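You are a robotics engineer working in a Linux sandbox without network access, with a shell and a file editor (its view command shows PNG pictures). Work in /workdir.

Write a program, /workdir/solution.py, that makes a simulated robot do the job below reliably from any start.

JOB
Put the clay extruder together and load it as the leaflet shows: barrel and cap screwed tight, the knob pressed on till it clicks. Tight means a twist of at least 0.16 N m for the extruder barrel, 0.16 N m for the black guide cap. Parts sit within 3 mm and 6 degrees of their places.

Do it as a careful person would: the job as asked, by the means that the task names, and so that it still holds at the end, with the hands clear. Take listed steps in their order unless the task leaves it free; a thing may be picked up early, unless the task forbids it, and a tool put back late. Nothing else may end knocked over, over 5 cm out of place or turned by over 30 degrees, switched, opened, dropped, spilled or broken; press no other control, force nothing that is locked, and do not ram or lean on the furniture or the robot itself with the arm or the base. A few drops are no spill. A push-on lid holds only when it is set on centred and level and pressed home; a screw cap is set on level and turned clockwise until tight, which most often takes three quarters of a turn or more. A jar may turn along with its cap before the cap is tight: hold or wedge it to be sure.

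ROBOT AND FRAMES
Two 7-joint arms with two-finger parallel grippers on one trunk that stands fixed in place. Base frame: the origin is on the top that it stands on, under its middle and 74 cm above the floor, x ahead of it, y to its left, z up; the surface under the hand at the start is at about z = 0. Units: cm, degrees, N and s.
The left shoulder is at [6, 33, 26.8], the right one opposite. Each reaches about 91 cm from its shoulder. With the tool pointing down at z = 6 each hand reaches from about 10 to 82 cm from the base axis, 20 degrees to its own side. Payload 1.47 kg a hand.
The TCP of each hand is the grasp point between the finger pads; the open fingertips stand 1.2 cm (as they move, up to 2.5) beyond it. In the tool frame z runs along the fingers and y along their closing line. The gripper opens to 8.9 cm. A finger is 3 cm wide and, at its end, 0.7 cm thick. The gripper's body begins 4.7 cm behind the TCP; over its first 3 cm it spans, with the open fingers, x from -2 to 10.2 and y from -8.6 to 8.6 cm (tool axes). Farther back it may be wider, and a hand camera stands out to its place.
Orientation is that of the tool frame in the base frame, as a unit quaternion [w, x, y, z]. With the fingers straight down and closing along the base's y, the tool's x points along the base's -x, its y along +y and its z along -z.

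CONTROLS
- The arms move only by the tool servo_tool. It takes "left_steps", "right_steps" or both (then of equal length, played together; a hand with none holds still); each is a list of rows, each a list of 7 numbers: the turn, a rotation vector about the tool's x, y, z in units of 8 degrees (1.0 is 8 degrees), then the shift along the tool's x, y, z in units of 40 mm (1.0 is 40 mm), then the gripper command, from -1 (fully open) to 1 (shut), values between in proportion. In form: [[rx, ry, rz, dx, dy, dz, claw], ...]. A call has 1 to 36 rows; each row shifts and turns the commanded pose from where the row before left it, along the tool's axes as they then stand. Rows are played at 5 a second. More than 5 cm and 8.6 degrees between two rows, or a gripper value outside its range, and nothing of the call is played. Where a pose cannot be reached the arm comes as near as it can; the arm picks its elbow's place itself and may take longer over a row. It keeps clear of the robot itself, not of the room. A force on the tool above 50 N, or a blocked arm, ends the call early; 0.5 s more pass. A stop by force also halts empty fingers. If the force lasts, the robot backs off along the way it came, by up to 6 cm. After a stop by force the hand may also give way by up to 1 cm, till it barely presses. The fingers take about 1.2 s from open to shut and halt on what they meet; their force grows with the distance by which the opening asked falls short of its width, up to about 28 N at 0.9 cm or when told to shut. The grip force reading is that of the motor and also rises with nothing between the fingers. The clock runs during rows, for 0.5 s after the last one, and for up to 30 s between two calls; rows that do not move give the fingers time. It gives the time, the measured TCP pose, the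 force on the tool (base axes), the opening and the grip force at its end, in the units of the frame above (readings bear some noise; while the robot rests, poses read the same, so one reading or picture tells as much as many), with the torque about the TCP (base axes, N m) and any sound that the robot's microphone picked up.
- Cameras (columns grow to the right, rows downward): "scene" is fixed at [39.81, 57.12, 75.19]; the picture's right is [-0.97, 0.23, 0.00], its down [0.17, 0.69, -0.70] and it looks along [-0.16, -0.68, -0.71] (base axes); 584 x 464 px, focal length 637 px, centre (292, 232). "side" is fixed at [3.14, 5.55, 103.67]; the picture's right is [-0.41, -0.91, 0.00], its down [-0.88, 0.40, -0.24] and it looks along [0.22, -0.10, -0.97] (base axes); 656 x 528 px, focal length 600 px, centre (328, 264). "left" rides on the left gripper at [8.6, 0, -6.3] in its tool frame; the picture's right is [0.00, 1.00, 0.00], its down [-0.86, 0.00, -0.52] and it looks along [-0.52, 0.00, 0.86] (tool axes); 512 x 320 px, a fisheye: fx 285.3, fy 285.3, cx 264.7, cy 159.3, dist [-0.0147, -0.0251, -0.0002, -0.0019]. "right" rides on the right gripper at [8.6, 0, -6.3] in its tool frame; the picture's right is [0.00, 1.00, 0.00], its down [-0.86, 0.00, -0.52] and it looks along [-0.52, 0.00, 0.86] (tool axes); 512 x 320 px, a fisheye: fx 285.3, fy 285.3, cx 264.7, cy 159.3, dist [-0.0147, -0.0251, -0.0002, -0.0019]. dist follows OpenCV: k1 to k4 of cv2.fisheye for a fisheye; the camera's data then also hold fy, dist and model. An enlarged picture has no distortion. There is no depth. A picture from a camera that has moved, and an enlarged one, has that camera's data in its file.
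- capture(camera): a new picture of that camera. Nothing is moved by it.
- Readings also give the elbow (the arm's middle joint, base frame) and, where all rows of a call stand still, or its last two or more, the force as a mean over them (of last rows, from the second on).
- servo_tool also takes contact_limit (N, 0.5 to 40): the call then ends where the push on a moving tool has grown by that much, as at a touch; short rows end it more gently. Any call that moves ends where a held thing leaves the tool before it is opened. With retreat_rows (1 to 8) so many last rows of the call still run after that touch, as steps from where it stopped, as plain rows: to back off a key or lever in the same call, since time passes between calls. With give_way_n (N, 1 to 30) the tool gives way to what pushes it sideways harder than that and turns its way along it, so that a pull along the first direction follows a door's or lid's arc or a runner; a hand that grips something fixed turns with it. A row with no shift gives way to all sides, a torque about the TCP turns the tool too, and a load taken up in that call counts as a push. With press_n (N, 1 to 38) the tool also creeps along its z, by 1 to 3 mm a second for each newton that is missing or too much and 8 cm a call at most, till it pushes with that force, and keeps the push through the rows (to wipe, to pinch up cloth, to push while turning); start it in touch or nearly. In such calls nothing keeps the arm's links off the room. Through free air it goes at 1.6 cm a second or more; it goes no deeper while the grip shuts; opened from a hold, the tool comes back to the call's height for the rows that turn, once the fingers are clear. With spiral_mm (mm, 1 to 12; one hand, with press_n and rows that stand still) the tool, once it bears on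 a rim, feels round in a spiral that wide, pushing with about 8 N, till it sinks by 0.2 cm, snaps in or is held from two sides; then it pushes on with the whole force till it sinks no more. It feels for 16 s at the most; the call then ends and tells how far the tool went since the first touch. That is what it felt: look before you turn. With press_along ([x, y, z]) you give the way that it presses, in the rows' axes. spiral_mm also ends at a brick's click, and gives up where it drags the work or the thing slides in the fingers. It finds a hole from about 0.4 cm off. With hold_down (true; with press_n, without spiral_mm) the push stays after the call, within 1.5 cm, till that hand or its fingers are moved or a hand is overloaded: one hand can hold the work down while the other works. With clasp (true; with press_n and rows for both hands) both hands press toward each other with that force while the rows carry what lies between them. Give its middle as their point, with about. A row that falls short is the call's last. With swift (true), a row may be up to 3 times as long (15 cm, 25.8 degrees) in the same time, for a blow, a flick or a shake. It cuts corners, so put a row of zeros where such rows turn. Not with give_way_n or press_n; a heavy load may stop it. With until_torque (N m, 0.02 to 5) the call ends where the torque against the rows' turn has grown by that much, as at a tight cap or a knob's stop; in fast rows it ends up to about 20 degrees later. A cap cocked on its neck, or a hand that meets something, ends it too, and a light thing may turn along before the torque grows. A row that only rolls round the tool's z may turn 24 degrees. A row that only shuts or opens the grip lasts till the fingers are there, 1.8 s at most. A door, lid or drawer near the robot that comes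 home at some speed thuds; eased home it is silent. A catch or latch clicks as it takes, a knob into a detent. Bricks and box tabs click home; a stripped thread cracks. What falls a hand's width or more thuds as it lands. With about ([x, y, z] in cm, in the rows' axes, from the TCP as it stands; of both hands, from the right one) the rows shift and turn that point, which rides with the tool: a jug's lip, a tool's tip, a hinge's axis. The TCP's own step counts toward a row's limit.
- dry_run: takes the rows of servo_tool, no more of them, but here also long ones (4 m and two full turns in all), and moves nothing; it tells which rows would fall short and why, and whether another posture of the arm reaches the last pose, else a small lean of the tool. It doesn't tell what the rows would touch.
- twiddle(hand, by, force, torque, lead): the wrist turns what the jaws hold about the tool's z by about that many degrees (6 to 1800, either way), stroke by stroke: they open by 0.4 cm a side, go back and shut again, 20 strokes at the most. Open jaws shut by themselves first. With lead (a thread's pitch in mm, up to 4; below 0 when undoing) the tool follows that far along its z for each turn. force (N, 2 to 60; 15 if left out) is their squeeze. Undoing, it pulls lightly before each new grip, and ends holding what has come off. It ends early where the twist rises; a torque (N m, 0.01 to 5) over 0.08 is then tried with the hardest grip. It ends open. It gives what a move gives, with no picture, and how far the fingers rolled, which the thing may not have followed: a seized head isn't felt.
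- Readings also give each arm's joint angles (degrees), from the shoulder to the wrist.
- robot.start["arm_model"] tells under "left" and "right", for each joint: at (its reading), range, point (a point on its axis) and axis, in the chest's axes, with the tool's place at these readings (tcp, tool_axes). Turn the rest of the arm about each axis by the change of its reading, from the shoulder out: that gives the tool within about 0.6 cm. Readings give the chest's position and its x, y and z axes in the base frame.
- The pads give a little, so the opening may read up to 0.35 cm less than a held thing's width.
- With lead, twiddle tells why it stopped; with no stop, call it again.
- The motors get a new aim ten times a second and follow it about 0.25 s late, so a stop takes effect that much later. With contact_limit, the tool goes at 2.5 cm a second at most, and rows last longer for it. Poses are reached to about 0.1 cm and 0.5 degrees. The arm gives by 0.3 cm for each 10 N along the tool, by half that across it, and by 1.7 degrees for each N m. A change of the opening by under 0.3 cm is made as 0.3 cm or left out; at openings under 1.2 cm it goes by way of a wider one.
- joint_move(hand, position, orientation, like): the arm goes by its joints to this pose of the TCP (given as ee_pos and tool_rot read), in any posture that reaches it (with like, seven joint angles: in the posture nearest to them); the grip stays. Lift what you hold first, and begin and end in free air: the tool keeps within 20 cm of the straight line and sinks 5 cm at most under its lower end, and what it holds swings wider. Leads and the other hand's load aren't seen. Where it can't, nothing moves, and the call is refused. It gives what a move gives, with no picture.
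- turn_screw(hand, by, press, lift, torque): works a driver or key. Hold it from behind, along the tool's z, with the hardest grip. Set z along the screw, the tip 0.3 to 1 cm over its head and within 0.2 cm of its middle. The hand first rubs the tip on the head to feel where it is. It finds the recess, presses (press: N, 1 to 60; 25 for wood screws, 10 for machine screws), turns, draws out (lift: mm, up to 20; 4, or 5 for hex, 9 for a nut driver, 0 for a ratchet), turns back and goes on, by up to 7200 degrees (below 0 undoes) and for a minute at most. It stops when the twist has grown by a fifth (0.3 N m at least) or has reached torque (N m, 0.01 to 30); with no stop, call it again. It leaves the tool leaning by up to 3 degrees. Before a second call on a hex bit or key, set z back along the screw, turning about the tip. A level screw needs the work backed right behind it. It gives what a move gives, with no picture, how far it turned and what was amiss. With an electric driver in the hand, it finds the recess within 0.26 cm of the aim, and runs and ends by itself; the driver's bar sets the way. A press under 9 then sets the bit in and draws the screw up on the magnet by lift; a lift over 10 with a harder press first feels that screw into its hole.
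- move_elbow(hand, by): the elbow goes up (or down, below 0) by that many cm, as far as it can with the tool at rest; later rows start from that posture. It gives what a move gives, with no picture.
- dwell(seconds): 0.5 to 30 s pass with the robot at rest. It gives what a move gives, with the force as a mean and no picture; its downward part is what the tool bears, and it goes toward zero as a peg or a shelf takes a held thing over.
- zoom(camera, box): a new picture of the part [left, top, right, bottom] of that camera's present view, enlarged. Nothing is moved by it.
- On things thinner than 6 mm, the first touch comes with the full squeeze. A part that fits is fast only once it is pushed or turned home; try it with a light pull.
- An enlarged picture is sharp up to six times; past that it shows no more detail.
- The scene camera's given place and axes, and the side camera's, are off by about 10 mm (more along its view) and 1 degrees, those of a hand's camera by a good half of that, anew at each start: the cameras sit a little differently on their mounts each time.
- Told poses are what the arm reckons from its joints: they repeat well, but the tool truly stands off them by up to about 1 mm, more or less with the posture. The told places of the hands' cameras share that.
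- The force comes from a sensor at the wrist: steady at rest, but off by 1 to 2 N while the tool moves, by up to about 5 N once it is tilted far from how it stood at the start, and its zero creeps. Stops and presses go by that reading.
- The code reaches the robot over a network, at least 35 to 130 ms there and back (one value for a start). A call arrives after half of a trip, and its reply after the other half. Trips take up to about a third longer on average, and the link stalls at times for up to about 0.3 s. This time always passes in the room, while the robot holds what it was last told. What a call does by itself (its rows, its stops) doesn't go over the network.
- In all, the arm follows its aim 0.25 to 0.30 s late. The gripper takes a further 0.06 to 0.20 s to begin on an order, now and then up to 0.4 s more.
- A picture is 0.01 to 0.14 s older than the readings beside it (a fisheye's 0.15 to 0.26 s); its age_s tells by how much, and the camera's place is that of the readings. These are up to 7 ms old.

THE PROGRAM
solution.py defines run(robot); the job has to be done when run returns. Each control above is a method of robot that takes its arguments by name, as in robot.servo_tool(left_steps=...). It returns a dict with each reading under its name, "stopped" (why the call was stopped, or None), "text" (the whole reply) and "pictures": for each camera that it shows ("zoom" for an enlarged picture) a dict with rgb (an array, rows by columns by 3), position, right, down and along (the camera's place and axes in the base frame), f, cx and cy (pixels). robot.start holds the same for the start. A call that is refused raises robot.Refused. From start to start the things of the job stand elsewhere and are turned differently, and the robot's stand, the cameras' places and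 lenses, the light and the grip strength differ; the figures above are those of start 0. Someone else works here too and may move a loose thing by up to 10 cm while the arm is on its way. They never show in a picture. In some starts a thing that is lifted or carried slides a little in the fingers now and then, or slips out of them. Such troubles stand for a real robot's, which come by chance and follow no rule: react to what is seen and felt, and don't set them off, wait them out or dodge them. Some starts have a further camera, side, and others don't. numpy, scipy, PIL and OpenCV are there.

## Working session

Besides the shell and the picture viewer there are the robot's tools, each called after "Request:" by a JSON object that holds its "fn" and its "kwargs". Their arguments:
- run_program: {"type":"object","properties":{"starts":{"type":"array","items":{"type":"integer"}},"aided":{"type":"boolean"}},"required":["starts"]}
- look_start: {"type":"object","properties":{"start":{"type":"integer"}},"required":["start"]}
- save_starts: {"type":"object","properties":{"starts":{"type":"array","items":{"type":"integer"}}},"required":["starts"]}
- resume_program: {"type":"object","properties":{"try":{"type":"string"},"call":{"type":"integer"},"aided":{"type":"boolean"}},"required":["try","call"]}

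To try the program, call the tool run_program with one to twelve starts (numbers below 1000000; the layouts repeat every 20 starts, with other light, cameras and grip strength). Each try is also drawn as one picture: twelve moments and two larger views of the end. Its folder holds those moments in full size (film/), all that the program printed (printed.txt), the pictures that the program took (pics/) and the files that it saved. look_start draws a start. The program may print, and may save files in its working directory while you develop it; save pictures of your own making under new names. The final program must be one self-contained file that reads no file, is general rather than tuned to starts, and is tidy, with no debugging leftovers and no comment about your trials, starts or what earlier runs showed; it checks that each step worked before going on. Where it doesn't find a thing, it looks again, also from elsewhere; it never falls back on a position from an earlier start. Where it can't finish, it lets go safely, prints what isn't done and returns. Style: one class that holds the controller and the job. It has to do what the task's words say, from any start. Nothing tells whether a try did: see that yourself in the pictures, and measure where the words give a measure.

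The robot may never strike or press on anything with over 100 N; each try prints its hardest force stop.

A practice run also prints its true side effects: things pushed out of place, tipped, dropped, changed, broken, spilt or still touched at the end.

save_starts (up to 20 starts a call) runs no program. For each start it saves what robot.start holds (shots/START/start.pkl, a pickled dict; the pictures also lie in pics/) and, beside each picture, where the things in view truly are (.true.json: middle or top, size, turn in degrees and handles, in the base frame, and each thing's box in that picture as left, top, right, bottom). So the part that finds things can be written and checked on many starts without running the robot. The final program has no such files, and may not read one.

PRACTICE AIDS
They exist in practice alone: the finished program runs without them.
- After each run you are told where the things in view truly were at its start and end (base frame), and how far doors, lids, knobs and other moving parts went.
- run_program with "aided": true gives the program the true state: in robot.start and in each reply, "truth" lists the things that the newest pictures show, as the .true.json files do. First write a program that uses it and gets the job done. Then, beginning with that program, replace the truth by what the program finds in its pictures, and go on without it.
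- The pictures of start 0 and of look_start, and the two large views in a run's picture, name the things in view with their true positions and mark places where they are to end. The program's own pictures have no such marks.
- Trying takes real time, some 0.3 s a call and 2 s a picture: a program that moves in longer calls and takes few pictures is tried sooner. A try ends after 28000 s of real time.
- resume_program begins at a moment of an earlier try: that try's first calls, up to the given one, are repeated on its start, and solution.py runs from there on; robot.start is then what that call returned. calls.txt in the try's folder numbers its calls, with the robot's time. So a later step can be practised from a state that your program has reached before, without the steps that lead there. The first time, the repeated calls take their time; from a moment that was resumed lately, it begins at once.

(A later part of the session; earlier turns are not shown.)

```bash
cd /workdir && cat src/g_job.py
```

```text
    # ---- fitting the parts ----

    def present(self, hand, seats, ways):
        """Carry the load over its place and measure it there; gives the tool's poses along the way in.

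        seats are the load's possible poses in the stand's frame, ways the offsets by which it may get there.
        """
        load, stand = self.loads[hand], self.stands[hand]
        choices = [[moved(seat, offset) for offset in way] for seat, way in product(seats, ways)]
        paths = stand @ np.array(choices) @ np.linalg.inv(load.pose)
        costs = [abs(heading(-path[0, :, 0])) / 60 + index % len(ways) * 0.5 for index, path in enumerate(paths)]
        plans = self.rank(hand, paths, costs, self.hand_spheres(self.opening(hand), load), ["stand"])
        way = np.array(choices[self.reach(hand, plans)])
        self.rest()
        if not self.feel(hand):
            raise Trouble(f"the {load.name} is not seen in the fingers")
        return stand @ way @ np.linalg.inv(load.pose)

    def foot(self, hand):
        """Where the load's foot is, in the stand's frame."""
        return (np.linalg.inv(self.stands[hand]) @ self.carried(hand))[:3, 3]

    def press(self, hand, force, **options):
        """Push along the fingers for two seconds; gives what was heard."""
        reply = self.call("servo_tool", **{hand + "_steps": self.still(hand, 10)}, press_n=force, **options)
        self.aims[hand] = self.tool(hand)
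        return reply.get("heard")

    def insert(self, hand):
        """Lower the load along the extruder's axis to its depth, feeling round where it meets a rim."""
        name = self.loads[hand].name
        mouth, depth = ENTRIES[name]
        seats = [pose(UP * mouth, (0, 0, yaw)) for yaw in range(0, 360, 90 if name == "die" else 15)]
        tool = self.present(hand, seats, [[UP * 5, UP * 2.5, UP * 0]])[-1]
        self.move(hand, moved(tool, UP * 0.4), stride=1.0, contact_limit=10)
        for rims in range(3):
            if rims:
                self.press(hand, 8, spiral_mm=4)
                self.confirm_hold(hand)
            self.sink(hand, moved(self.aims[hand], UP * (depth - 0.4 - self.foot(hand)[2])), 0.08, 3)
            self.confirm_hold(hand)
            if self.foot(hand)[2] < depth + 0.25:
                return
        raise Trouble(f"the {name} stops {self.foot(hand)[2] - depth:.1f} cm too high")

    def bring_dish(self, hand):
        """Lower the dish behind or beside the stand's ring."""
        ways = [[(x, y, 8.5), (x, y, 4), (x, y, 1.0), (x, 0, 1.0), (-0.8, 0, 0.7), (0, 0, 0.1)]
                for x, y in ((-7.4, 0), (-1.2, 6.6), (-1.2, -6.6))]
        way = self.present(hand, [SEATS["dish"]], ways)
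        self.move(hand, way[2], stride=0.5, contact_limit=6)

    def slide_dish(self, hand):
        """Carry the dish under the ring, set it between the rails and slide it up to the post."""
        stand, load = self.stands[hand], self.loads[hand]
        x, y, _ = self.foot(hand) - SEATS["dish"][:3, 3]
        for offset in ((x, y, 1.0), (min(x, -0.8), 0, 1.0), (-0.8, 0, 0.7)):
            goal = stand @ moved(SEATS["dish"], offset)
            self.move(hand, goal @ np.linalg.inv(load.pose), stride=0.5, contact_limit=6)
            self.feel(hand)
        self.sink(hand, moved(goal @ np.linalg.inv(load.pose), UP * -1.3), 0.08, 2.5)
        self.move(hand, moved(self.aims[hand], UP * 0.1))
        self.sink(hand, moved(self.aims[hand], stand[:3, 0] * 1.4), 0.08, 3)
        self.confirm_hold(hand)
        self.let_go(hand, 10)

    def screw(self, hand):
        """Turn what the hand holds clockwise till it is tight."""
        name = self.loads[hand].name
        for _ in range(3):
            stopped = self.call("twiddle", hand=hand, by=720, force=20, torque=TIGHT, lead=2.0)["stopped"]
            self.aims[hand] = self.tool(hand)
            if stopped:
                break
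        self.let_go(hand, 7)
        if "torque" not in (stopped or ""):
            raise Trouble(f"the {name} does not come tight")

    def click_knob(self, hand):
        """Let go of the knob, and press on its dome with the shut fingers till it clicks."""
        dome = apply(self.stands[hand], UP[None] * (self.foot(hand)[2] + PARTS["knob"].height))[0]
        self.let_go(hand, 3)
        self.set_opening(hand, 0)
        over = downward(dome + UP * (fingertip(0) + 0.4), heading(self.tool(hand)[:, 1]) - 90)
        self.move(hand, over, contact_limit=6)
        self.sink(hand, moved(over, UP * -1.0), 0.06, 3)
        clicked = any(self.press(hand, force) for force in (21, 28))
        self.move(hand, moved(over, UP * 4))
        self.set_opening(hand, WIDE_OPEN)
        if not clicked:
            raise Trouble("the knob does not click")

    def seated(self, name):
        """Whether a part is seen to sit at its place."""
        at = self.sight(name, self.stands[self.busy] @ SEATS[name], 0.2)
        if at is not None:
            at = np.linalg.inv(self.stands[self.busy]) @ at
            self.trace("check", name, at)
        return at is not None and np.linalg.norm((at - SEATS[name])[:3, 3]) < 0.3 and at[2, 2] > np.cos(np.radians(5))

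    # ---- the job ----

    def attempt(self, name, bring, fasten):
        """Take a part from wherever it is to its place, make it fast there and see that it sits."""
        if self.loads[self.busy] or not self.at_stand(name, self.things[name]):
            bring(self.fetch(name))
        elif fasten:
            self.grasp(name)
        if fasten:
            fasten(self.busy)
        elif self.loads[self.busy]:
            self.let_go(self.busy, 5)
        self.things[name] = self.stand @ SEATS[name]
        if not self.seated(name):
            del self.things[name]
            raise Trouble(f"the {name} is not seen at its place")
        self.fitted[name] = self.things.pop(name)

    def recover(self):
        """After a mishap, get the working hand back into free air, with its load if it still has it."""
        hand = self.busy
        self.rest(2.0)
        self.aims[hand] = self.tool(hand)
        load = self.loads[hand]
        if load and self.holds(hand) and load.name == "dish" and self.at_stand("dish", self.carried(hand)):
            self.sink(hand, moved(self.aims[hand], UP * -2), 0.08, 2.5)  # the ring is in the way of lifting it
            self.let_go(hand, 0)
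        elif load and not self.holds(hand):
            self.let_go(hand, 0)
        for _ in range(6):
            if self.travel_gaps(hand, self.joints(hand)).min() > 1.5:
                break
            self.head_for(hand, raised(self.aims[hand], 3), 1.0, contact_limit=10)

    def install(self, name, bring, fasten=None):
        """Fit a part; after a mishap, begin again from where it then is."""
        for failures in range(ATTEMPTS):
            load = self.loads[self.busy]
            if not load and name not in self.things:
                self.search(name)
            try:
                return self.attempt(name, bring, fasten)
            except Trouble as trouble:
                print(f"Once more: {trouble}.")
                self.trace("TROUBLE", trouble)
            if failures % 2:  # it may not be where it is thought to be
                self.things.pop(name, None)
            with suppress(Trouble):
                self.recover()
                if load and self.loads[self.busy] is load:  # this hold has failed twice
                    self.set_down(self.busy)
        raise Trouble(f"the {name} could not be fitted")

    def stand_back(self):
        """Put down whatever is still held, and fold the arm away."""
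        hand = self.busy
        with suppress(Trouble):
            if hand and self.loads[hand]:
                self.set_down(hand)
        with suppress(Trouble):
            if hand and self.loads[hand]:
                self.sink(hand, moved(self.aims[hand], UP * -self.foot(hand)[2]), 0.5, 4)
                self.let_go(hand, HOVER)
        with suppress(Trouble):
            if hand:
                self.park(hand)

    def assemble(self):
        """Do the leaflet's steps in their order, and tell how far they got."""
        try:
            self.survey()
            self.trace("surveyed")
            self.install("dish", self.bring_dish, self.slide_dish)
            self.install("die", self.insert)
            self.install("barrel", self.insert, self.screw)
            self.install("brown plug", self.insert)
            self.install("white plug", self.insert)
            self.install("plunger", self.insert)
            self.install("cap", self.insert, self.screw)
            self.install("knob", self.insert, self.click_knob)
            print("The extruder is put together and loaded.")
        except Trouble as trouble:
            print(f"Giving up: {trouble}. Not fitted: {', '.join(name for name in SEATS if name not in self.fitted)}.")
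        self.stand_back()


def run(robot):
    Extruder(robot).assemble()
```

```bash
cd /workdir && cat src/e_look.py
```

```text
    # ---- looking round ----

    def reach(self, hand, plans):
        """Take the arm to the first of these plans that it has a route to; gives that plan's index."""
        for _, index, posture in plans[:6]:
            if self.travel(hand, posture):
                return index
        raise Trouble(f"the {hand} arm finds no way there")

    def look(self, hand, point, distance, yaw=0, tilts=(25, 10)):
        """A wide picture of a point from about that distance, with the hand turned as near to yaw as may be."""
        paths, costs = [], []
        for turn, (rank, tilt) in product(range(-180, 180, 20), enumerate(tilts)):
            tool = downward((0, 0, 0), yaw + turn, tilt)
            camera = tool @ self.mounts[hand]
            paths.append([moved(tool, point - camera[:3, 3] - distance * camera[:3, 2])])
            costs.append(rank + abs(turn) / 15)
        self.reach(hand, self.rank(hand, paths, costs, self.hand_spheres(self.opening(hand), self.loads[hand])))
        self.rest()
        return self.capture(hand)

    def look_round(self, stations, done):
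        """Wide pictures from these (hand, x, y, yaw) in turn, till done(pictures) is true."""
        views = []
        for hand, x, y, yaw in stations:
            try:
                views.append(self.look(hand, np.array([x, y, 0.0]), 50, yaw))
            except Trouble:
                continue
            if done(views):
                break
        return views

    def find_fixtures(self, views):
        """Look for the leaflet and the stand in these pictures; tells whether both are found."""
        if len(views) > 1:
            self.find_leaflet(views)
            for view in views:
                self.label(view)
            score, stand = self.spot("stand", views)
            self.stand = stand if score > 0.6 else None
        return self.leaflet is not None and self.stand is not None

    def calibrate(self, hand):
        """Learn from the bare stand how a hand's camera sits, and where this arm reckons the stand to be."""
        stand, middle = PARTS["stand"], apply(self.stand, np.array([[-1.0, 0, 3]]))[0]
        wides, closes, errors, told = [], [], [], self.mounts[hand]
        for aside, distance, yaw in ((0, 28, 0), (0, 24, 70), (0, 24, -70), (0, 26, -160),
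                                     (11, 22, 0), (-11, 22, 0), (0, 18, 0)):
            wides.append(self.look(hand, middle + (0, aside, 0), distance, yaw, (0, 12)))
            self.label(wides[-1])
            at = self.judge("stand", wides[-1:], self.stand, thorough=True)[1]
            close = self.zoom(hand, apply(at, stand.corners))
            at, quality = self.refine("stand", close, at, (1, 1, 1, 1, 1, 2), 0.6)
            if quality > 0.3:
                closes.append(close)
                error = np.linalg.inv(self.stand) @ at
                errors += [*error[:3, 3], *turn_of(error)]
        if len(closes) < 4:
            raise Trouble(f"the {hand} camera does not make out the stand")

        def place(values, index):
            """values: how far off are the camera, the stand, the tool in all postures, and each single posture."""
            mount, at, lean, own = (pose(*values[6 * k:6 * k + 6].reshape(2, 3)) for k in (0, 1, 2, 3 + index))
            tool = closes[index].tool.copy()
            tool[:3, :3] = lean[:3, :3] @ tool[:3, :3]
            return np.linalg.inv(tool @ told @ mount) @ self.stand @ own @ at

        spreads = np.r_[[0.6] * 6, 2, 2, 0.05, 0, 0, 3, 0, 0, 0, 0.4, 0.4, 0, [0.03] * len(errors)]
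        values = np.r_[np.zeros(18), errors]
        for reach in (0.3, 0.15):
            values, quality = self.fit(stand, closes, [self.screens(close) for close in closes], place, values,
                                       spreads, reach)
            self.mounts[hand] = told @ pose(values[:3], values[3:6])
        self.stand = self.stands[hand] = self.stand @ pose(values[6:9], values[9:12])
        self.trace("calibrated", hand, quality, values)
        return wides

    def survey(self):
        """Find the leaflet, the stand and the loose things, and calibrate both hands' cameras."""
        for hand in HANDS:
            self.move(hand, moved(self.tool(hand), UP * max(34 - self.tool(hand)[2, 3], 0)))
        self.park("right")
        views = self.look_round(STATIONS["left"] + STATIONS["right"], self.find_fixtures)
        if self.leaflet is None or self.stand is None:
            raise Trouble("the leaflet or the stand is nowhere to be seen")
        self.update(views, anyhow=False)
        views += self.calibrate("left")
        views += self.look_round(STATIONS["right"][:2], lambda views: False)
        views += self.calibrate("right")
        self.find_leaflet(views)
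        self.things = {}
        self.update(views, anyhow=False)

    @staticmethod
    def middle(name, at):
        return apply(at, UP[None] * PARTS[name].height / 2)[0]

    def inspect(self, hand, name, at, spreads=(0.5, 0.5, 0.02, 0, 0, 5), reach=0.5):
        """A thing's pose from an enlarged picture, and how well it fits."""
        view = self.zoom(hand, apply(at, PARTS[name].corners))
        others = [(other, there) for other, there in {"stand": self.stand, **self.things, **self.fitted}.items()
                  if other != name]
        starts = [at]
        if name == "die":  # its hole may be turned any way
            starts = [at @ pose(turn=(0, 0, yaw)) for yaw in range(0, 90, 15)]
        if name == "dish":  # its long sides fit wherever along them it stands
            starts = [at @ pose((shift, 0, 0)) for shift in (0, -0.3, 0.3, -0.6, 0.6)]
        fits = [self.refine(name, view, start, spreads, reach, others) for start in starts]
        self.trace("inspect", name, view, *max(fits, key=lambda fit: fit[1]))
        return max(fits, key=lambda fit: fit[1])

    def sight(self, name, at, slack):
        """A part's pose within slack of this one, as seen from here or else from another side; None if it is not."""
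        hand = self.busy
        for turn in (0, 100):
            with suppress(Trouble):
                if turn:
                    self.look(hand, self.middle(name, at), 24, heading(self.tool(hand)[:, 1]) - 90 + turn, (20, 10))
                seen, quality = self.inspect(hand, name, at, slack * np.array([1, 1, 1, 10, 10, 25]), 1.5 * slack)
                if quality > 0.3:
                    return seen
        return None

    def at_stand(self, name, at):
        """Whether a part at this pose has arrived: it only has to be let go or made fast."""
        at = np.linalg.inv(self.stand) @ at
        x, y, z = (at - SEATS[name])[:3, 3]
        if name == "dish":
            return -9 < x < 2 and abs(y) < 7.5 and -0.7 < z < 2 and abs(at[0, 0]) > 0.9 and at[2, 2] > 0.9
        return np.hypot(x, y) < 0.5 and abs(z) < 0.9 and at[2, 2] > 0.99

    def on_table(self, name, at):
        """The plain way of lying on the table that this pose amounts to; None if the thing leans or lies higher."""
        for tilt, height in PARTS[name].rests:
            plain = pose(UP * height, (0, 0, heading(at[:, 2 if tilt % 180 else 0]))) @ pose(turn=(0, tilt, 0))
            shift = self.middle(name, at) - self.middle(name, plain)
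            if abs(shift[2]) < 0.3 and plain[:3, 2] @ at[:3, 2] > np.cos(np.radians(6)):
                return moved(plain, shift * [1, 1, 0])
        return None

    def pin_down(self, name, point):
        """A thing's pose however it has fallen, from pictures taken round a point; None if they do not show it."""
        hand = self.busy if abs(point[1]) < 15 else "left" if point[1] > 0 else "right"
        views = []
        for yaw in (0, 120, -120):
            with suppress(Trouble):
                views.append(self.look(hand, point, 30, yaw, (0, 12)))
        quality, at = self.tumbled(name, views, point) if len(views) > 1 else (0.0, None)
        self.trace("pinned", name, views, point, quality, at)
        if quality < 0.36:
            return None
        plain = self.on_table(name, at)
        return at if plain is None else plain

    def places(self, name):
        """Points at which a missing thing may be, the likeliest first."""
        stations = STATIONS[self.busy] + STATIONS[OTHER[self.busy]]
        drops = [self.middle(name, self.parted[name])] if name in self.parted else []
        for station in [(self.busy, x, y, 0) for x, y, _ in drops] + stations:
            views = self.look_round([station], any)
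            self.things.pop(name, None)
            self.update(views)
            if name in self.things:
                yield self.middle(name, self.things[name])
            if drops:
                yield drops.pop() * [1, 1, 0.4]
        yield self.stand[:3, 3] + UP * 4

    def search(self, name):
        """Find a thing that is not where it was: it may have fallen into its place, or anywhere else."""
        if name in self.parted:
            at = moved(self.parted[name], UP * (SEATS[name] - self.parted[name])[2, 3])
            if self.at_stand(name, at):
                self.things[name] = at
                seen = self.sight(name, at, 0.4)
                if seen is not None and self.at_stand(name, seen):
                    self.things[name] = seen
                    return
        for point in self.places(name):
            seen = self.pin_down(name, point)
            if seen is not None:
                self.things[name] = seen
                return
        self.things.pop(name, None)
        raise Trouble(f"the {name} is nowhere to be seen")

    def trace(self, *words):
        pass
```

```bash
cd /workdir && cat src/d_vision.py
```

```text
    # ---- pictures ----

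    def read_mount(self, hand):
        """A hand's camera in its tool frame: its x is the picture's right, its z the line of sight."""
        picture = self.robot.start["pictures"][hand]
        axes = Rotation.from_matrix(np.c_[picture["right"], picture["down"], picture["along"]])
        return np.linalg.inv(self.tool(hand)) @ pose(picture["position"], axes.as_rotvec(degrees=True))

    def view(self, hand, picture):
        """A hand camera's picture, with its lens and what the robot then hid."""
        bodies = [TRUNK_SPHERES, MAST_SPHERES] + [self.body(side) for side in HANDS]
        bodies += [FLANGE_SPHERES + (*arm.foot, 0) for arm in self.arms.values()]
        return SimpleNamespace(hand=hand, tool=self.tool(hand), opening=self.opening(hand), bodies=np.vstack(bodies),
                               image=cv2.GaussianBlur(picture["rgb"].astype(np.float32), (0, 0), 0.8),
                               focal=np.array([picture["f"], picture.get("fy", picture["f"])]),
                               centre=np.array([picture["cx"], picture["cy"]]) - 0.5,
                               dist=picture["dist"] if picture.get("model") == "fisheye" else None)

    def capture(self, hand):
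        return self.view(hand, self.call("capture", camera=hand)["pictures"][hand])

    def zoom(self, hand, points):
        """An enlarged picture round these points."""
        lens = self.lenses[hand]
        pixels = self.project(lens, apply(np.linalg.inv(self.tool(hand) @ self.mounts[hand]), points))
        size = np.array(lens.image.shape[1::-1])
        half = np.clip(0.55 * np.ptp(pixels, axis=0).max() + 10, 43, size.min() / 2)
        middle = np.clip((pixels.min(axis=0) + pixels.max(axis=0)) / 2, half, size - half)
        box = np.r_[middle - half, middle + half].round().astype(int).tolist()
        return self.view(hand, self.call("zoom", camera=hand, box=box)["pictures"]["zoom"])

    def eye(self, view):
        """Where the camera stood."""
        return view.tool @ self.mounts[view.hand]

    @staticmethod
    def project(view, points):
        """Pixels of points that are given in the camera's frame."""
        if view.dist is None:
            return points[..., :2] / np.maximum(points[..., 2:], 0.1) * view.focal + view.centre
        span = np.maximum(np.hypot(points[..., :1], points[..., 1:2]), 1e-9)
        angle = np.minimum(np.arctan2(span, points[..., 2:]), 1.4)
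        bent = angle * np.polyval([*view.dist[::-1], 1], angle ** 2)
        return points[..., :2] * bent / span * view.focal + view.centre

    def sight_lines(self, view):
        """For each pixel of a wide picture, its direction in the base frame."""
        if view.hand not in self.rays:
            rows, columns = np.indices(view.image.shape[:2])
            flat = (np.dstack([columns, rows]) - view.centre) / view.focal
            bent = np.maximum(np.linalg.norm(flat, axis=2, keepdims=True), 1e-9)
            angles = np.linspace(0, 1.4, 300)
            angle = np.interp(bent, angles * np.polyval([*view.dist[::-1], 1], angles ** 2), angles)
            self.rays[view.hand] = np.dstack([flat / bent * np.sin(angle), np.cos(angle)])
        return (self.rays[view.hand] @ self.eye(view)[:3, :3].T).astype(np.float32)

    @staticmethod
    def hidden(points, eye, faces, skin=0.02):
        """Which points are hidden from the eye by a convex solid, less a skin."""
        height = points @ faces[:, :3].T + faces[:, 3] + skin
        rise = (eye - points) @ faces[:, :3].T
        crossing = -height / np.where(np.abs(rise) < 1e-9, 1e-9, rise)
        return (np.where(rise < 0, crossing, 0).max(axis=-1).clip(0)
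                < np.where(rise >= 0, crossing, 1).min(axis=-1).clip(None, 1))

    # ---- fitting outlines ----

    def screens(self, view, others=()):
        """The fingers and these (name, pose), as convex solids in the camera's frame."""
        tip, pad = fingertip(view.opening), view.opening / 2
        finger = np.array([(x, y, z) for x in (-1.8, 1.8) for y, z in
                           ((pad - 0.15, tip + 0.2), (pad + 1.1, tip + 0.2), (pad - 0.15, tip - 7), (pad + 3.5, tip - 7))])
        tool = np.linalg.inv(self.mounts[view.hand])
        solids = [ConvexHull(apply(tool, finger * [1, side, 1])).equations for side in (1, -1)]
        for name, at in others:
            pieces = PARTS[name].faces[:1] + STAVES if name == "barrel" else PARTS[name].faces
            solids += [(faces - [0, 0, 0, 0.15]) @ np.linalg.inv(at) @ self.eye(view) for faces in pieces]
        return solids

    def outline(self, view, part, local, screens):
        """Visible points along a part's outlines (in its own frame), their pixels and their normals."""
        eye = np.linalg.inv(local)[:3, 3]
        found = []
        for index, piece in enumerate(part.pieces + part.marks):
            pixels = self.project(view, apply(local, piece))
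            ring = cv2.convexHull(pixels.astype(np.float32), returnPoints=False)[:, 0]
            ring = np.r_[ring, ring[0]]
            sides = np.diff(pixels[ring], axis=0)
            lengths = np.linalg.norm(sides, axis=1) + 1e-9
            ends = np.r_[0, np.cumsum(lengths)]
            spots = np.arange(1, ends[-1], np.clip(ends[-1] / 40, 2, 6))
            side = np.searchsorted(ends, spots) - 1
            share = ((spots - ends[side]) / lengths[side])[:, None]
            points = piece[ring[side]] * (1 - share) + piece[ring[side + 1]] * share
            seen = np.ones(len(points), bool)
            for faces in part.faces[:index] + part.faces[index + 1:] + [faces @ local for faces in screens]:
                seen &= ~self.hidden(points, eye, faces)
            found.append(np.c_[points, sides[side, ::-1] * [1, -1] / lengths[side, None]][seen])
        points, normals = np.hsplit(np.vstack(found), [3])
        pixels = self.project(view, apply(local, points))
        inside = ((pixels > 4) & (pixels < np.array(view.image.shape[1::-1]) - 5)).all(axis=1)
        return points[inside], pixels[inside], normals[inside]

    @staticmethod
    def edges(view, pixels, normals, reach):
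        """How far along each normal the picture's nearest strong edge lies, and its weight."""
        steps = np.arange(-reach - 1.5, reach + 1.6, 0.5)
        lines = pixels[:, None] + steps[:, None] * normals[:, None]
        beside = normals[:, None, ::-1] * [1.5, -1.5]
        colours = sum(cv2.remap(view.image, (lines + side * beside).astype(np.float32), None, cv2.INTER_LINEAR,
                                borderMode=cv2.BORDER_REPLICATE) for side in (-1, 0, 1)) / 3
        slope = np.linalg.norm((colours[:, 2:] - colours[:, :-2]) @ TINTS * (1.6, 1.6, 0.7), axis=2)
        steps = steps[1:-1]
        peak = (slope * np.exp(-0.5 * (steps / reach) ** 2))[:, 1:-1].argmax(axis=1) + 1
        before, top, after = (slope[np.arange(len(peak)), peak + shift] for shift in (-1, 0, 1))
        real = (top >= before) & (top >= after) & (top > 2.5)
        offsets = steps[peak] + 0.25 * real * (before - after) / np.minimum(before - 2 * top + after, -1e-6)
        return offsets, np.minimum(top / 8, 1) * real

    def fit(self, part, views, screens, place, values, spreads, reach):
        """Adjust values till the part's outlines lie on the pictures' edges.

        place(values, index) is the part's pose in that view's camera frame; spreads say how far
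        from zero each value is likely to be, and reach (cm) how far off the outline may start.
        Gives the values and the share of the outline that lies on an edge.
        """
        values, spreads = np.array(values, float), np.array(spreads, float)
        free = np.flatnonzero(spreads)
        stiffness = np.diag(spreads[free] ** -2.0)
        for shrink in (1, 0.8, 0.6, 0.4, 0.25, 0.15, 0.1):
            rows = []
            for index, view in enumerate(views):
                local = place(values, index)
                points, pixels, normals = self.outline(view, part, local, screens[index])
                if len(points) < 8:
                    continue
                scale = view.focal[0] / np.linalg.norm(apply(local, points), axis=1).mean()
                window = np.clip(reach * shrink * scale, 2.0, 40.0)
                offsets, weights = self.edges(view, pixels, normals, window)
                nudged = np.array([place(values + 1e-3 * step, index) for step in np.eye(len(values))[free]])
                slopes = ((self.project(view, apply(nudged, points)) - pixels) * normals).sum(axis=2).T / 1e-3
                rows.append(np.c_[offsets, weights, np.full((len(points), 2), (window, max(0.03 * scale, 1.0))), slopes])
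            if not rows:
                return values, 0.0
            rows = np.vstack(rows)
            offsets, weights, windows, slack = rows[:, :4].T
            slopes, misses = rows[:, 4:], np.zeros(len(rows))
            for _ in range(8):
                trust = 0.1 * weights / (1 + (misses / np.maximum(windows / 4, 0.7)) ** 2) ** 2
                step = np.linalg.solve(slopes.T @ (slopes * trust[:, None]) + stiffness,
                                       slopes.T @ (trust * offsets) - stiffness @ values[free])
                misses = offsets - slopes @ step
            values[free] += step
        return values, float(np.mean((np.abs(misses) < slack) & (weights > 0)))

    def refine(self, name, view, at, spreads, reach, others=(), axes=None):
        """A thing's pose as one picture shows it, and how well it fits.

        spreads: how far it may shift along and turn about the given axes (the base's if none).
        """
        centre = pose(self.middle(name, at), (0, 0, 0) if axes is None else turn_of(axes))
        own, camera = np.linalg.inv(centre) @ at, np.linalg.inv(self.eye(view)) @ centre
        values, quality = self.fit(PARTS[name], [view], [self.screens(view, others)],
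                                   lambda values, _: camera @ pose(values[:3], values[3:]) @ own,
                                   np.zeros(6), spreads, reach)
        return centre @ pose(values[:3], values[3:]) @ own, quality

    def turned_over(self, hand, name, at):
        """Whether a close look shows a part's hollow end where this pose has its closed one, or the reverse."""
        view = self.zoom(hand, apply(at, PARTS[name].corners))
        at, quality = self.refine(name, view, at, (0.5, 0.5, 0.02, 0, 0, 5), 0.5)
        local = np.linalg.inv(self.eye(view)) @ at
        facing = local[:3, 2] @ unit(local[:3, 3])
        rings = lathe(*[(radius, PARTS[name].height * (facing < 0)) for radius in HOLLOWS[name]]).reshape(-1, 64, 3)
        pixels = self.project(view, apply(local, rings)).astype(np.float32)
        shades = cv2.remap(view.image.mean(axis=2), pixels, None, cv2.INTER_LINEAR) + 1
        darkness = np.percentile(shades[:-1].min(axis=0) / shades[-1], 20)
        self.trace("hollow", name, facing, darkness)
        return quality > 0.15 and abs(facing) > 0.6 and (darkness < 0.58) != (facing > 0)

    # ---- finding things by colour and shape ----

    def label(self, view):
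        """Name the colour of each pixel of a wide picture; UNSEEN where the table is hidden."""
        lines = view.lines = self.sight_lines(view)
        eye = self.eye(view)[:3, 3]
        ground = eye - lines * eye[2] / np.minimum(lines[..., 2:], -1e-3)
        middle, span = (0, 90) if self.stand is None or self.leaflet is None else (self.stand[:3, 3], WORK_RADIUS)
        free = (ground[..., 0] > -6) & (np.linalg.norm(ground - middle, axis=2) < span) & (view.image.max(axis=2) > 4)
        spans = view.bodies[:, :3] - eye
        distances = np.linalg.norm(spans, axis=1)
        sines = (view.bodies[:, 3] + 0.15 + 0.008 * distances) / distances
        for span, distance, sine in zip(spans, distances, sines):
            if sine < 0.9:
                free &= lines @ (span / distance).astype(np.float32) < np.sqrt(1 - sine ** 2)
        if self.leaflet is not None:
            faces = ConvexHull(apply(self.leaflet, LEAFLET)).equations
            free[free] = ~self.hidden(ground[free], eye, faces, -0.6)
        view.colours = np.full(free.shape, UNSEEN)
        if free.sum() > 1000:
            tints = np.log(view.image + 8) @ TINTS
            warmth = tints[..., 0] - tints[..., 1]
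            wood = (free & (np.abs(warmth - np.percentile(warmth[free], 80)) < 0.2)).astype(np.float32)[..., None]
            sums = cv2.resize(np.dstack([tints * wood, wood]), None, fx=0.125, fy=0.125, interpolation=cv2.INTER_AREA)
            sums = cv2.GaussianBlur(sums, (0, 0), 3) + 0.02 * sums.mean(axis=(0, 1))
            tints -= cv2.resize(sums[..., :3] / sums[..., 3:], free.shape[::-1])
            distances = (((tints[free, None] - COLOURS[:, 1:]) * np.float32([1, 1, 0.3])) ** 2).sum(axis=2)
            view.colours[free] = COLOURS[distances.argmin(axis=1), 0]
        return view.colours

    def silhouette(self, view, name, at):
        """The window of a picture round a thing, and for each of its pieces each pixel's distance (cm) outside it."""
        local = np.linalg.inv(self.eye(view)) @ at
        hulls = [cv2.convexHull(self.project(view, apply(local, piece)).astype(np.float32))[:, 0]
                 for piece in PARTS[name].pieces]
        scale = view.focal[0] / np.linalg.norm(local[:3, 3])
        size = view.image.shape[1::-1]
        low = np.clip(np.vstack(hulls).min(axis=0) - 1.2 * scale, 0, np.subtract(size, 1)).astype(int)
        high = np.clip(np.vstack(hulls).max(axis=0) + 1.2 * scale + 2, low + 1, size).astype(int)
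        distances, framed = [], 0
        for hull in hulls:
            inside = np.zeros((high - low)[::-1], np.uint8)
            cv2.fillConvexPoly(inside, (16 * (hull - low)).astype(np.int32), 1, shift=4)
            inward, outward = (cv2.distanceTransform(mask, cv2.DIST_L2, 3).clip(0, 999) for mask in (inside, 1 - inside))
            distances.append((outward - inward + inside) / scale)
            framed += int(inside.sum())
        in_frame = min(framed / (sum(map(cv2.contourArea, hulls)) + 1), 1)
        return np.s_[low[1]:high[1], low[0]:high[0]], np.array(distances), in_frame

    def overlap(self, name, view, at):
        """How well a thing's colour fills its silhouette and no more, how much of it shows, and a better pose."""
        part = PARTS[name]
        window, distances, in_frame = self.silhouette(view, name, at)
        colours, distance = view.colours[window], distances[:part.coloured].min(axis=0)
        seen = (colours != UNSEEN) & (distances[part.coloured:].min(axis=0, initial=1) > 0)
        alike = seen & (colours == part.colour) & (distance < 1.2)
        inside = seen & (distance < -0.05)
        if name == "barrel" and (alike & inside).any():  # its walls mirror the wood, and its bore is dark
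            hull = cv2.convexHull(np.argwhere(alike & inside)[:, ::-1].astype(np.int32))
            alike |= seen & (cv2.fillConvexPoly(np.zeros(alike.shape, np.uint8), hull, 1) > 0) & (colours <= BLACK)
        shown = in_frame * np.mean(colours[distance < 0.4] != UNSEEN) if inside.any() else 0.0
        if not (alike.any() and inside.any()):
            return 0.0, shown, at
        depth = apply(at, part.pieces[0]).mean(axis=0)[2] - self.eye(view)[2, 3]
        here, there = (view.lines[window][mask].mean(axis=0) for mask in (inside, alike))
        better = moved(at, (there / there[2] - here / here[2]) * depth)
        return (inside & alike).sum() / (inside | alike & (distance > 0.15)).sum(), shown, better

    def judge(self, name, views, at, thorough=False):
        """How well the pictures bear out a thing at about this pose (None if none shows it), and its pose."""
        verdicts = []
        for view in views:
            score, shown, there = self.overlap(name, view, self.overlap(name, view, at)[2])
            if shown > 0.5:
                if thorough and score > 0.3:
                    there, quality = self.refine(name, view, there, (1, 1, 0, 0, 0, 10), 0.7)
                    score = 0.7 * self.overlap(name, view, there)[0] + 0.3 * quality
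                verdicts.append((score, shown ** 6 * 2500 / np.sum((self.eye(view) - at)[:3, 3] ** 2), there))
        if not verdicts:
            return None, at
        scores, weights, poses = zip(*verdicts)
        return np.dot(scores, weights) / (np.sum(weights) + 0.02), poses[np.argmax(np.power(scores, 4) * weights)]

    @staticmethod
    def ways_to_lie(name, eye, line, anyhow):
        """Every pose in which a thing may lie with its middle on a line of sight, and how unusual each is."""
        part = PARTS[name]
        middle = UP * np.vstack(part.pieces[:part.coloured])[:, 2].max() / 2
        for index, (tilt, height) in enumerate(part.rests if anyhow else part.rests[:1]):
            for yaw in (0,) if part.round and tilt % 180 == 0 else range(0, 180 if name == "dish" else 360, 12):
                at = pose(UP * height, (0, 0, yaw)) @ pose(turn=(0, tilt, 0))
                away = eye - apply(at, middle[None])[0]
                yield moved(at, away - line * away[2] / line[2]), 0.06 * (index > 0)

    def spot(self, name, views, anyhow=False):
        """The best match for a thing on the table in some wide pictures, as (score, pose)."""
        part = PARTS[name]
        size = np.prod(np.ptp(np.vstack(part.pieces[:part.coloured]), axis=0)[:2])
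        guesses = []
        for view in views:
            eye = self.eye(view)[:3, 3]
            mask = cv2.morphologyEx((view.colours == part.colour).astype(np.uint8), cv2.MORPH_OPEN, np.ones((3, 3)))
            _, _, boxes, centres = cv2.connectedComponentsWithStats(mask)
            for box, (column, row) in zip(boxes[1:], centres[1:].astype(int)):
                distance = (1.2 - eye[2]) / view.lines[row, column, 2]
                if not 0.2 < box[4] * (distance / view.focal[0]) ** 2 / size < 3:
                    continue
                tried = []
                for at, oddness in self.ways_to_lie(name, eye, view.lines[row, column], anyhow):
                    match, shown, at = self.overlap(name, view, self.overlap(name, view, at)[2])
                    tried.append(((match - oddness) * min(shown + 0.1, 1), oddness, at))
                guesses += sorted(tried, key=lambda guess: -guess[0])[:3]
        hits = [(0.0, None)]
        for match, oddness, at in sorted(guesses, key=lambda guess: -guess[0])[:8]:
            if match > 0.4:
                score, at = self.judge(name, views, at, thorough=True)
                hits.append(((score or 0.0) - oddness, at))
        return max(hits, key=lambda hit: hit[0])

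    def find_leaflet(self, views):
        """Place the leaflet by its pale face and the wood before and beside it, if these pictures show it."""
        def face(sideways, upward):
            return np.array([(0.47 * v, u, 0.88 * v) for u in sideways for v in upward])

        front, sides = np.linspace(-19, 19, 9), (-1, 1)
        pale = np.vstack([face(front, (0.8, 2.5)), face(20.2 * np.array(sides), (2, 4, 6, 8, 11, 14))])
        wood = np.vstack([face(front, (0,)) - (0.8, 0, 0), face(front, (0,)) - (2.5, 0, 0),
                          face(21.8 * np.array(sides), (0, 2, 4)), face(23.5 * np.array(sides), (0, 2, 4))])
        probes, signs = np.vstack([pale, wood]), np.r_[np.ones(len(pale)), -np.ones(len(wood))]
        known, self.leaflet = self.leaflet, None
        maps = [np.pad((colours == PALE) * 1.0 - (colours == WOOD), 1) for colours in map(self.label, views)]
        best = np.array([46.0, 0.0, 0.0])
        for spans, counts in (((18, 36, 54), (19, 25, 19)), ((2, 4, 6), (9, 13, 9))):
            grid = np.stack(np.meshgrid(*map(np.linspace, best - spans, best + spans, counts)), axis=-1).reshape(-1, 3)
            turned = (probes[:, 0] + 1j * probes[:, 1]) * np.exp(1j * np.radians(grid[:, 2:]))
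            points = np.dstack([turned.real + grid[:, :1], turned.imag + grid[:, 1:2], turned.real * 0 + probes[:, 2]])
            votes = 0
            for view, signed in zip(views, maps):
                pixels = self.project(view, apply(np.linalg.inv(self.eye(view)), points)) + 1.5
                columns, rows = np.moveaxis(np.clip(pixels, 0, np.array(signed.shape[::-1]) - 1).astype(int), -1, 0)
                votes = votes + signed[rows, columns] * signs
            scores = np.clip(votes, -1.5, 1.5).mean(axis=1) / 1.5
            best = grid[scores > scores.max() - 0.005 * (counts[0] < 10) - 1e-9].mean(axis=0)
        self.leaflet = pose((*best[:2], 0), (0, 0, best[2])) if scores.max() > 0.6 else known

    def strike(self, views, name, at):
        """Mark a thing's part of these wide pictures as explained."""
        for view in views:
            window, distances, _ = self.silhouette(view, name, at)
            view.colours[window][distances.min(axis=0) < 0.4] = UNSEEN

    def votes(self, name, views, points):
        """How far these wide pictures show a thing's colour at each point, from -1 to 1."""
        total = 0
        for view in views:
            signed = np.float32(view.colours == PARTS[name].colour) * 2 - (view.colours != UNSEEN)
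            signed = np.pad(cv2.GaussianBlur(signed, (0, 0), 4), 1)
            pixels = self.project(view, apply(np.linalg.inv(self.eye(view)), points)) + 1.5
            columns, rows = np.clip(pixels, 0, np.array(signed.shape[::-1]) - 1).astype(int).T
            total = total + signed[rows, columns]
        return total / len(views)

    def tumbled(self, name, views, point):
        """The best match for a thing near a point, at any height and turned any way, as (score, pose)."""
        part = PARTS[name]
        others = [(other, at) for other, at in {"stand": self.stand, **self.things, **self.fitted}.items()
                  if other != name]
        for view in views:
            self.label(view)
        for other, at in others:
            if other in self.things or part.colour == PALE and other != "stand":
                self.strike(views, other, at)
        grid = np.mgrid[-9:9:0.4, -9:9:0.4, 0.6:22:0.4].reshape(3, -1).T + point * [1, 1, 0]
        size = np.ptp(part.corners, axis=0).max()
        grid = grid[self.gaps(self.busy, grid[:, None], 0, [name])[:, :-3].min(axis=1) < size]
        votes = self.votes(name, views, grid)
        centres = []
        for _ in range(2):
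            near = np.linalg.norm(grid - grid[votes.argmax()], axis=1) < 1.5 + size / 2
            centres.append(grid[near & (votes > votes.max() - 0.15)].mean(axis=0))
            votes[near] = -1
        if np.linalg.norm((point - self.stand[:3, 3])[:2]) < 6:
            centres.append(self.stand[:3, 3] + UP * (ENTRIES.get(name, (7,))[0] + 0.5))
        body = np.vstack(part.pieces[:part.coloured])
        own = pose(-UP * body[:, 2].max() / 2)
        tilts = (0,) if name == "dish" else range(0, 91 if name in REVERSIBLE else 181, 30)
        starts = [pose(centre, (0, 0, yaw)) @ pose(turn=(0, tilt, 0))
                  for centre, tilt, yaw in product(centres, tilts, range(0, 360, 30))]
        starts += [self.things[name] @ np.linalg.inv(own)] if name in self.things else []
        screens = [self.screens(view, others) for view in views]
        cameras = [np.linalg.inv(self.eye(view)) for view in views]

        def fitted(start, reach):
            values, quality = self.fit(part, views, screens, lambda values, index:
                                       cameras[index] @ start @ pose(values[:3], values[3:]) @ own,
                                       np.zeros(6), [1, 1, 1, 20, 20, 20], reach)
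            at = start @ pose(values[:3], values[3:])
            colour = np.percentile(self.votes(name, views, apply(at, 0.8 * apply(own, body[::4]))), 70)
            gap = self.gaps(self.busy, apply(at @ own, part.corners), 0, [name])[:-3].min()
            return quality + 0.15 * colour - 0.3 * (abs(gap) > 0.5), at  # it has to rest on something

        fits = sorted((fitted(start, 0.8) for start in starts), key=lambda fit: -fit[0])
        score, at = max((fitted(at, 0.4) for _, at in fits[:6]), key=lambda fit: fit[0])
        return score, at @ pose(turn=(0, 180 * (name in REVERSIBLE and at[2, 2] < 0), 0)) @ own

    def update(self, views, anyhow=True):
        """Bring what is known of the loose things into line with these wide pictures."""
        def find(name):
            score, at = self.spot(name, views, anyhow)
            if at is not None and name in self.things:  # it takes a good match near by to overrule what is known
                score -= 0.12 + (not 2.5 < np.linalg.norm((at - self.things[name])[:3, 3]) < 16)
            return score, at

        for view in views:
            self.label(view)
        for name, at in [("stand", self.stand), *self.fitted.items()]:
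            self.strike(views, name, at)
        settled = [*self.fitted, *(load.name for load in self.loads.values() if load is not None)]
        verdicts = {name: self.judge(name, views, at) for name, at in self.things.items() if name not in settled}
        for name, (score, at) in verdicts.items():
            if score is None or score > 0.5:
                self.strike(views, name, at)
            if score is not None and score > 0.5:
                settled.append(name)
                self.things[name] = at if self.distance(at, self.things[name]) > 0.8 else self.things[name]
        hits = {name: find(name) for name in LOOSE if name not in settled}
        while hits:
            name = max(hits, key=lambda name: hits[name][0])
            score, at = hits.pop(name)
            self.trace("spotted", name, score, at)
            if score > 0.55:
                self.things[name] = at
                self.strike(views, name, at)
                hits.update({other: find(other) for other in hits if PARTS[other].colour == PARTS[name].colour})
```

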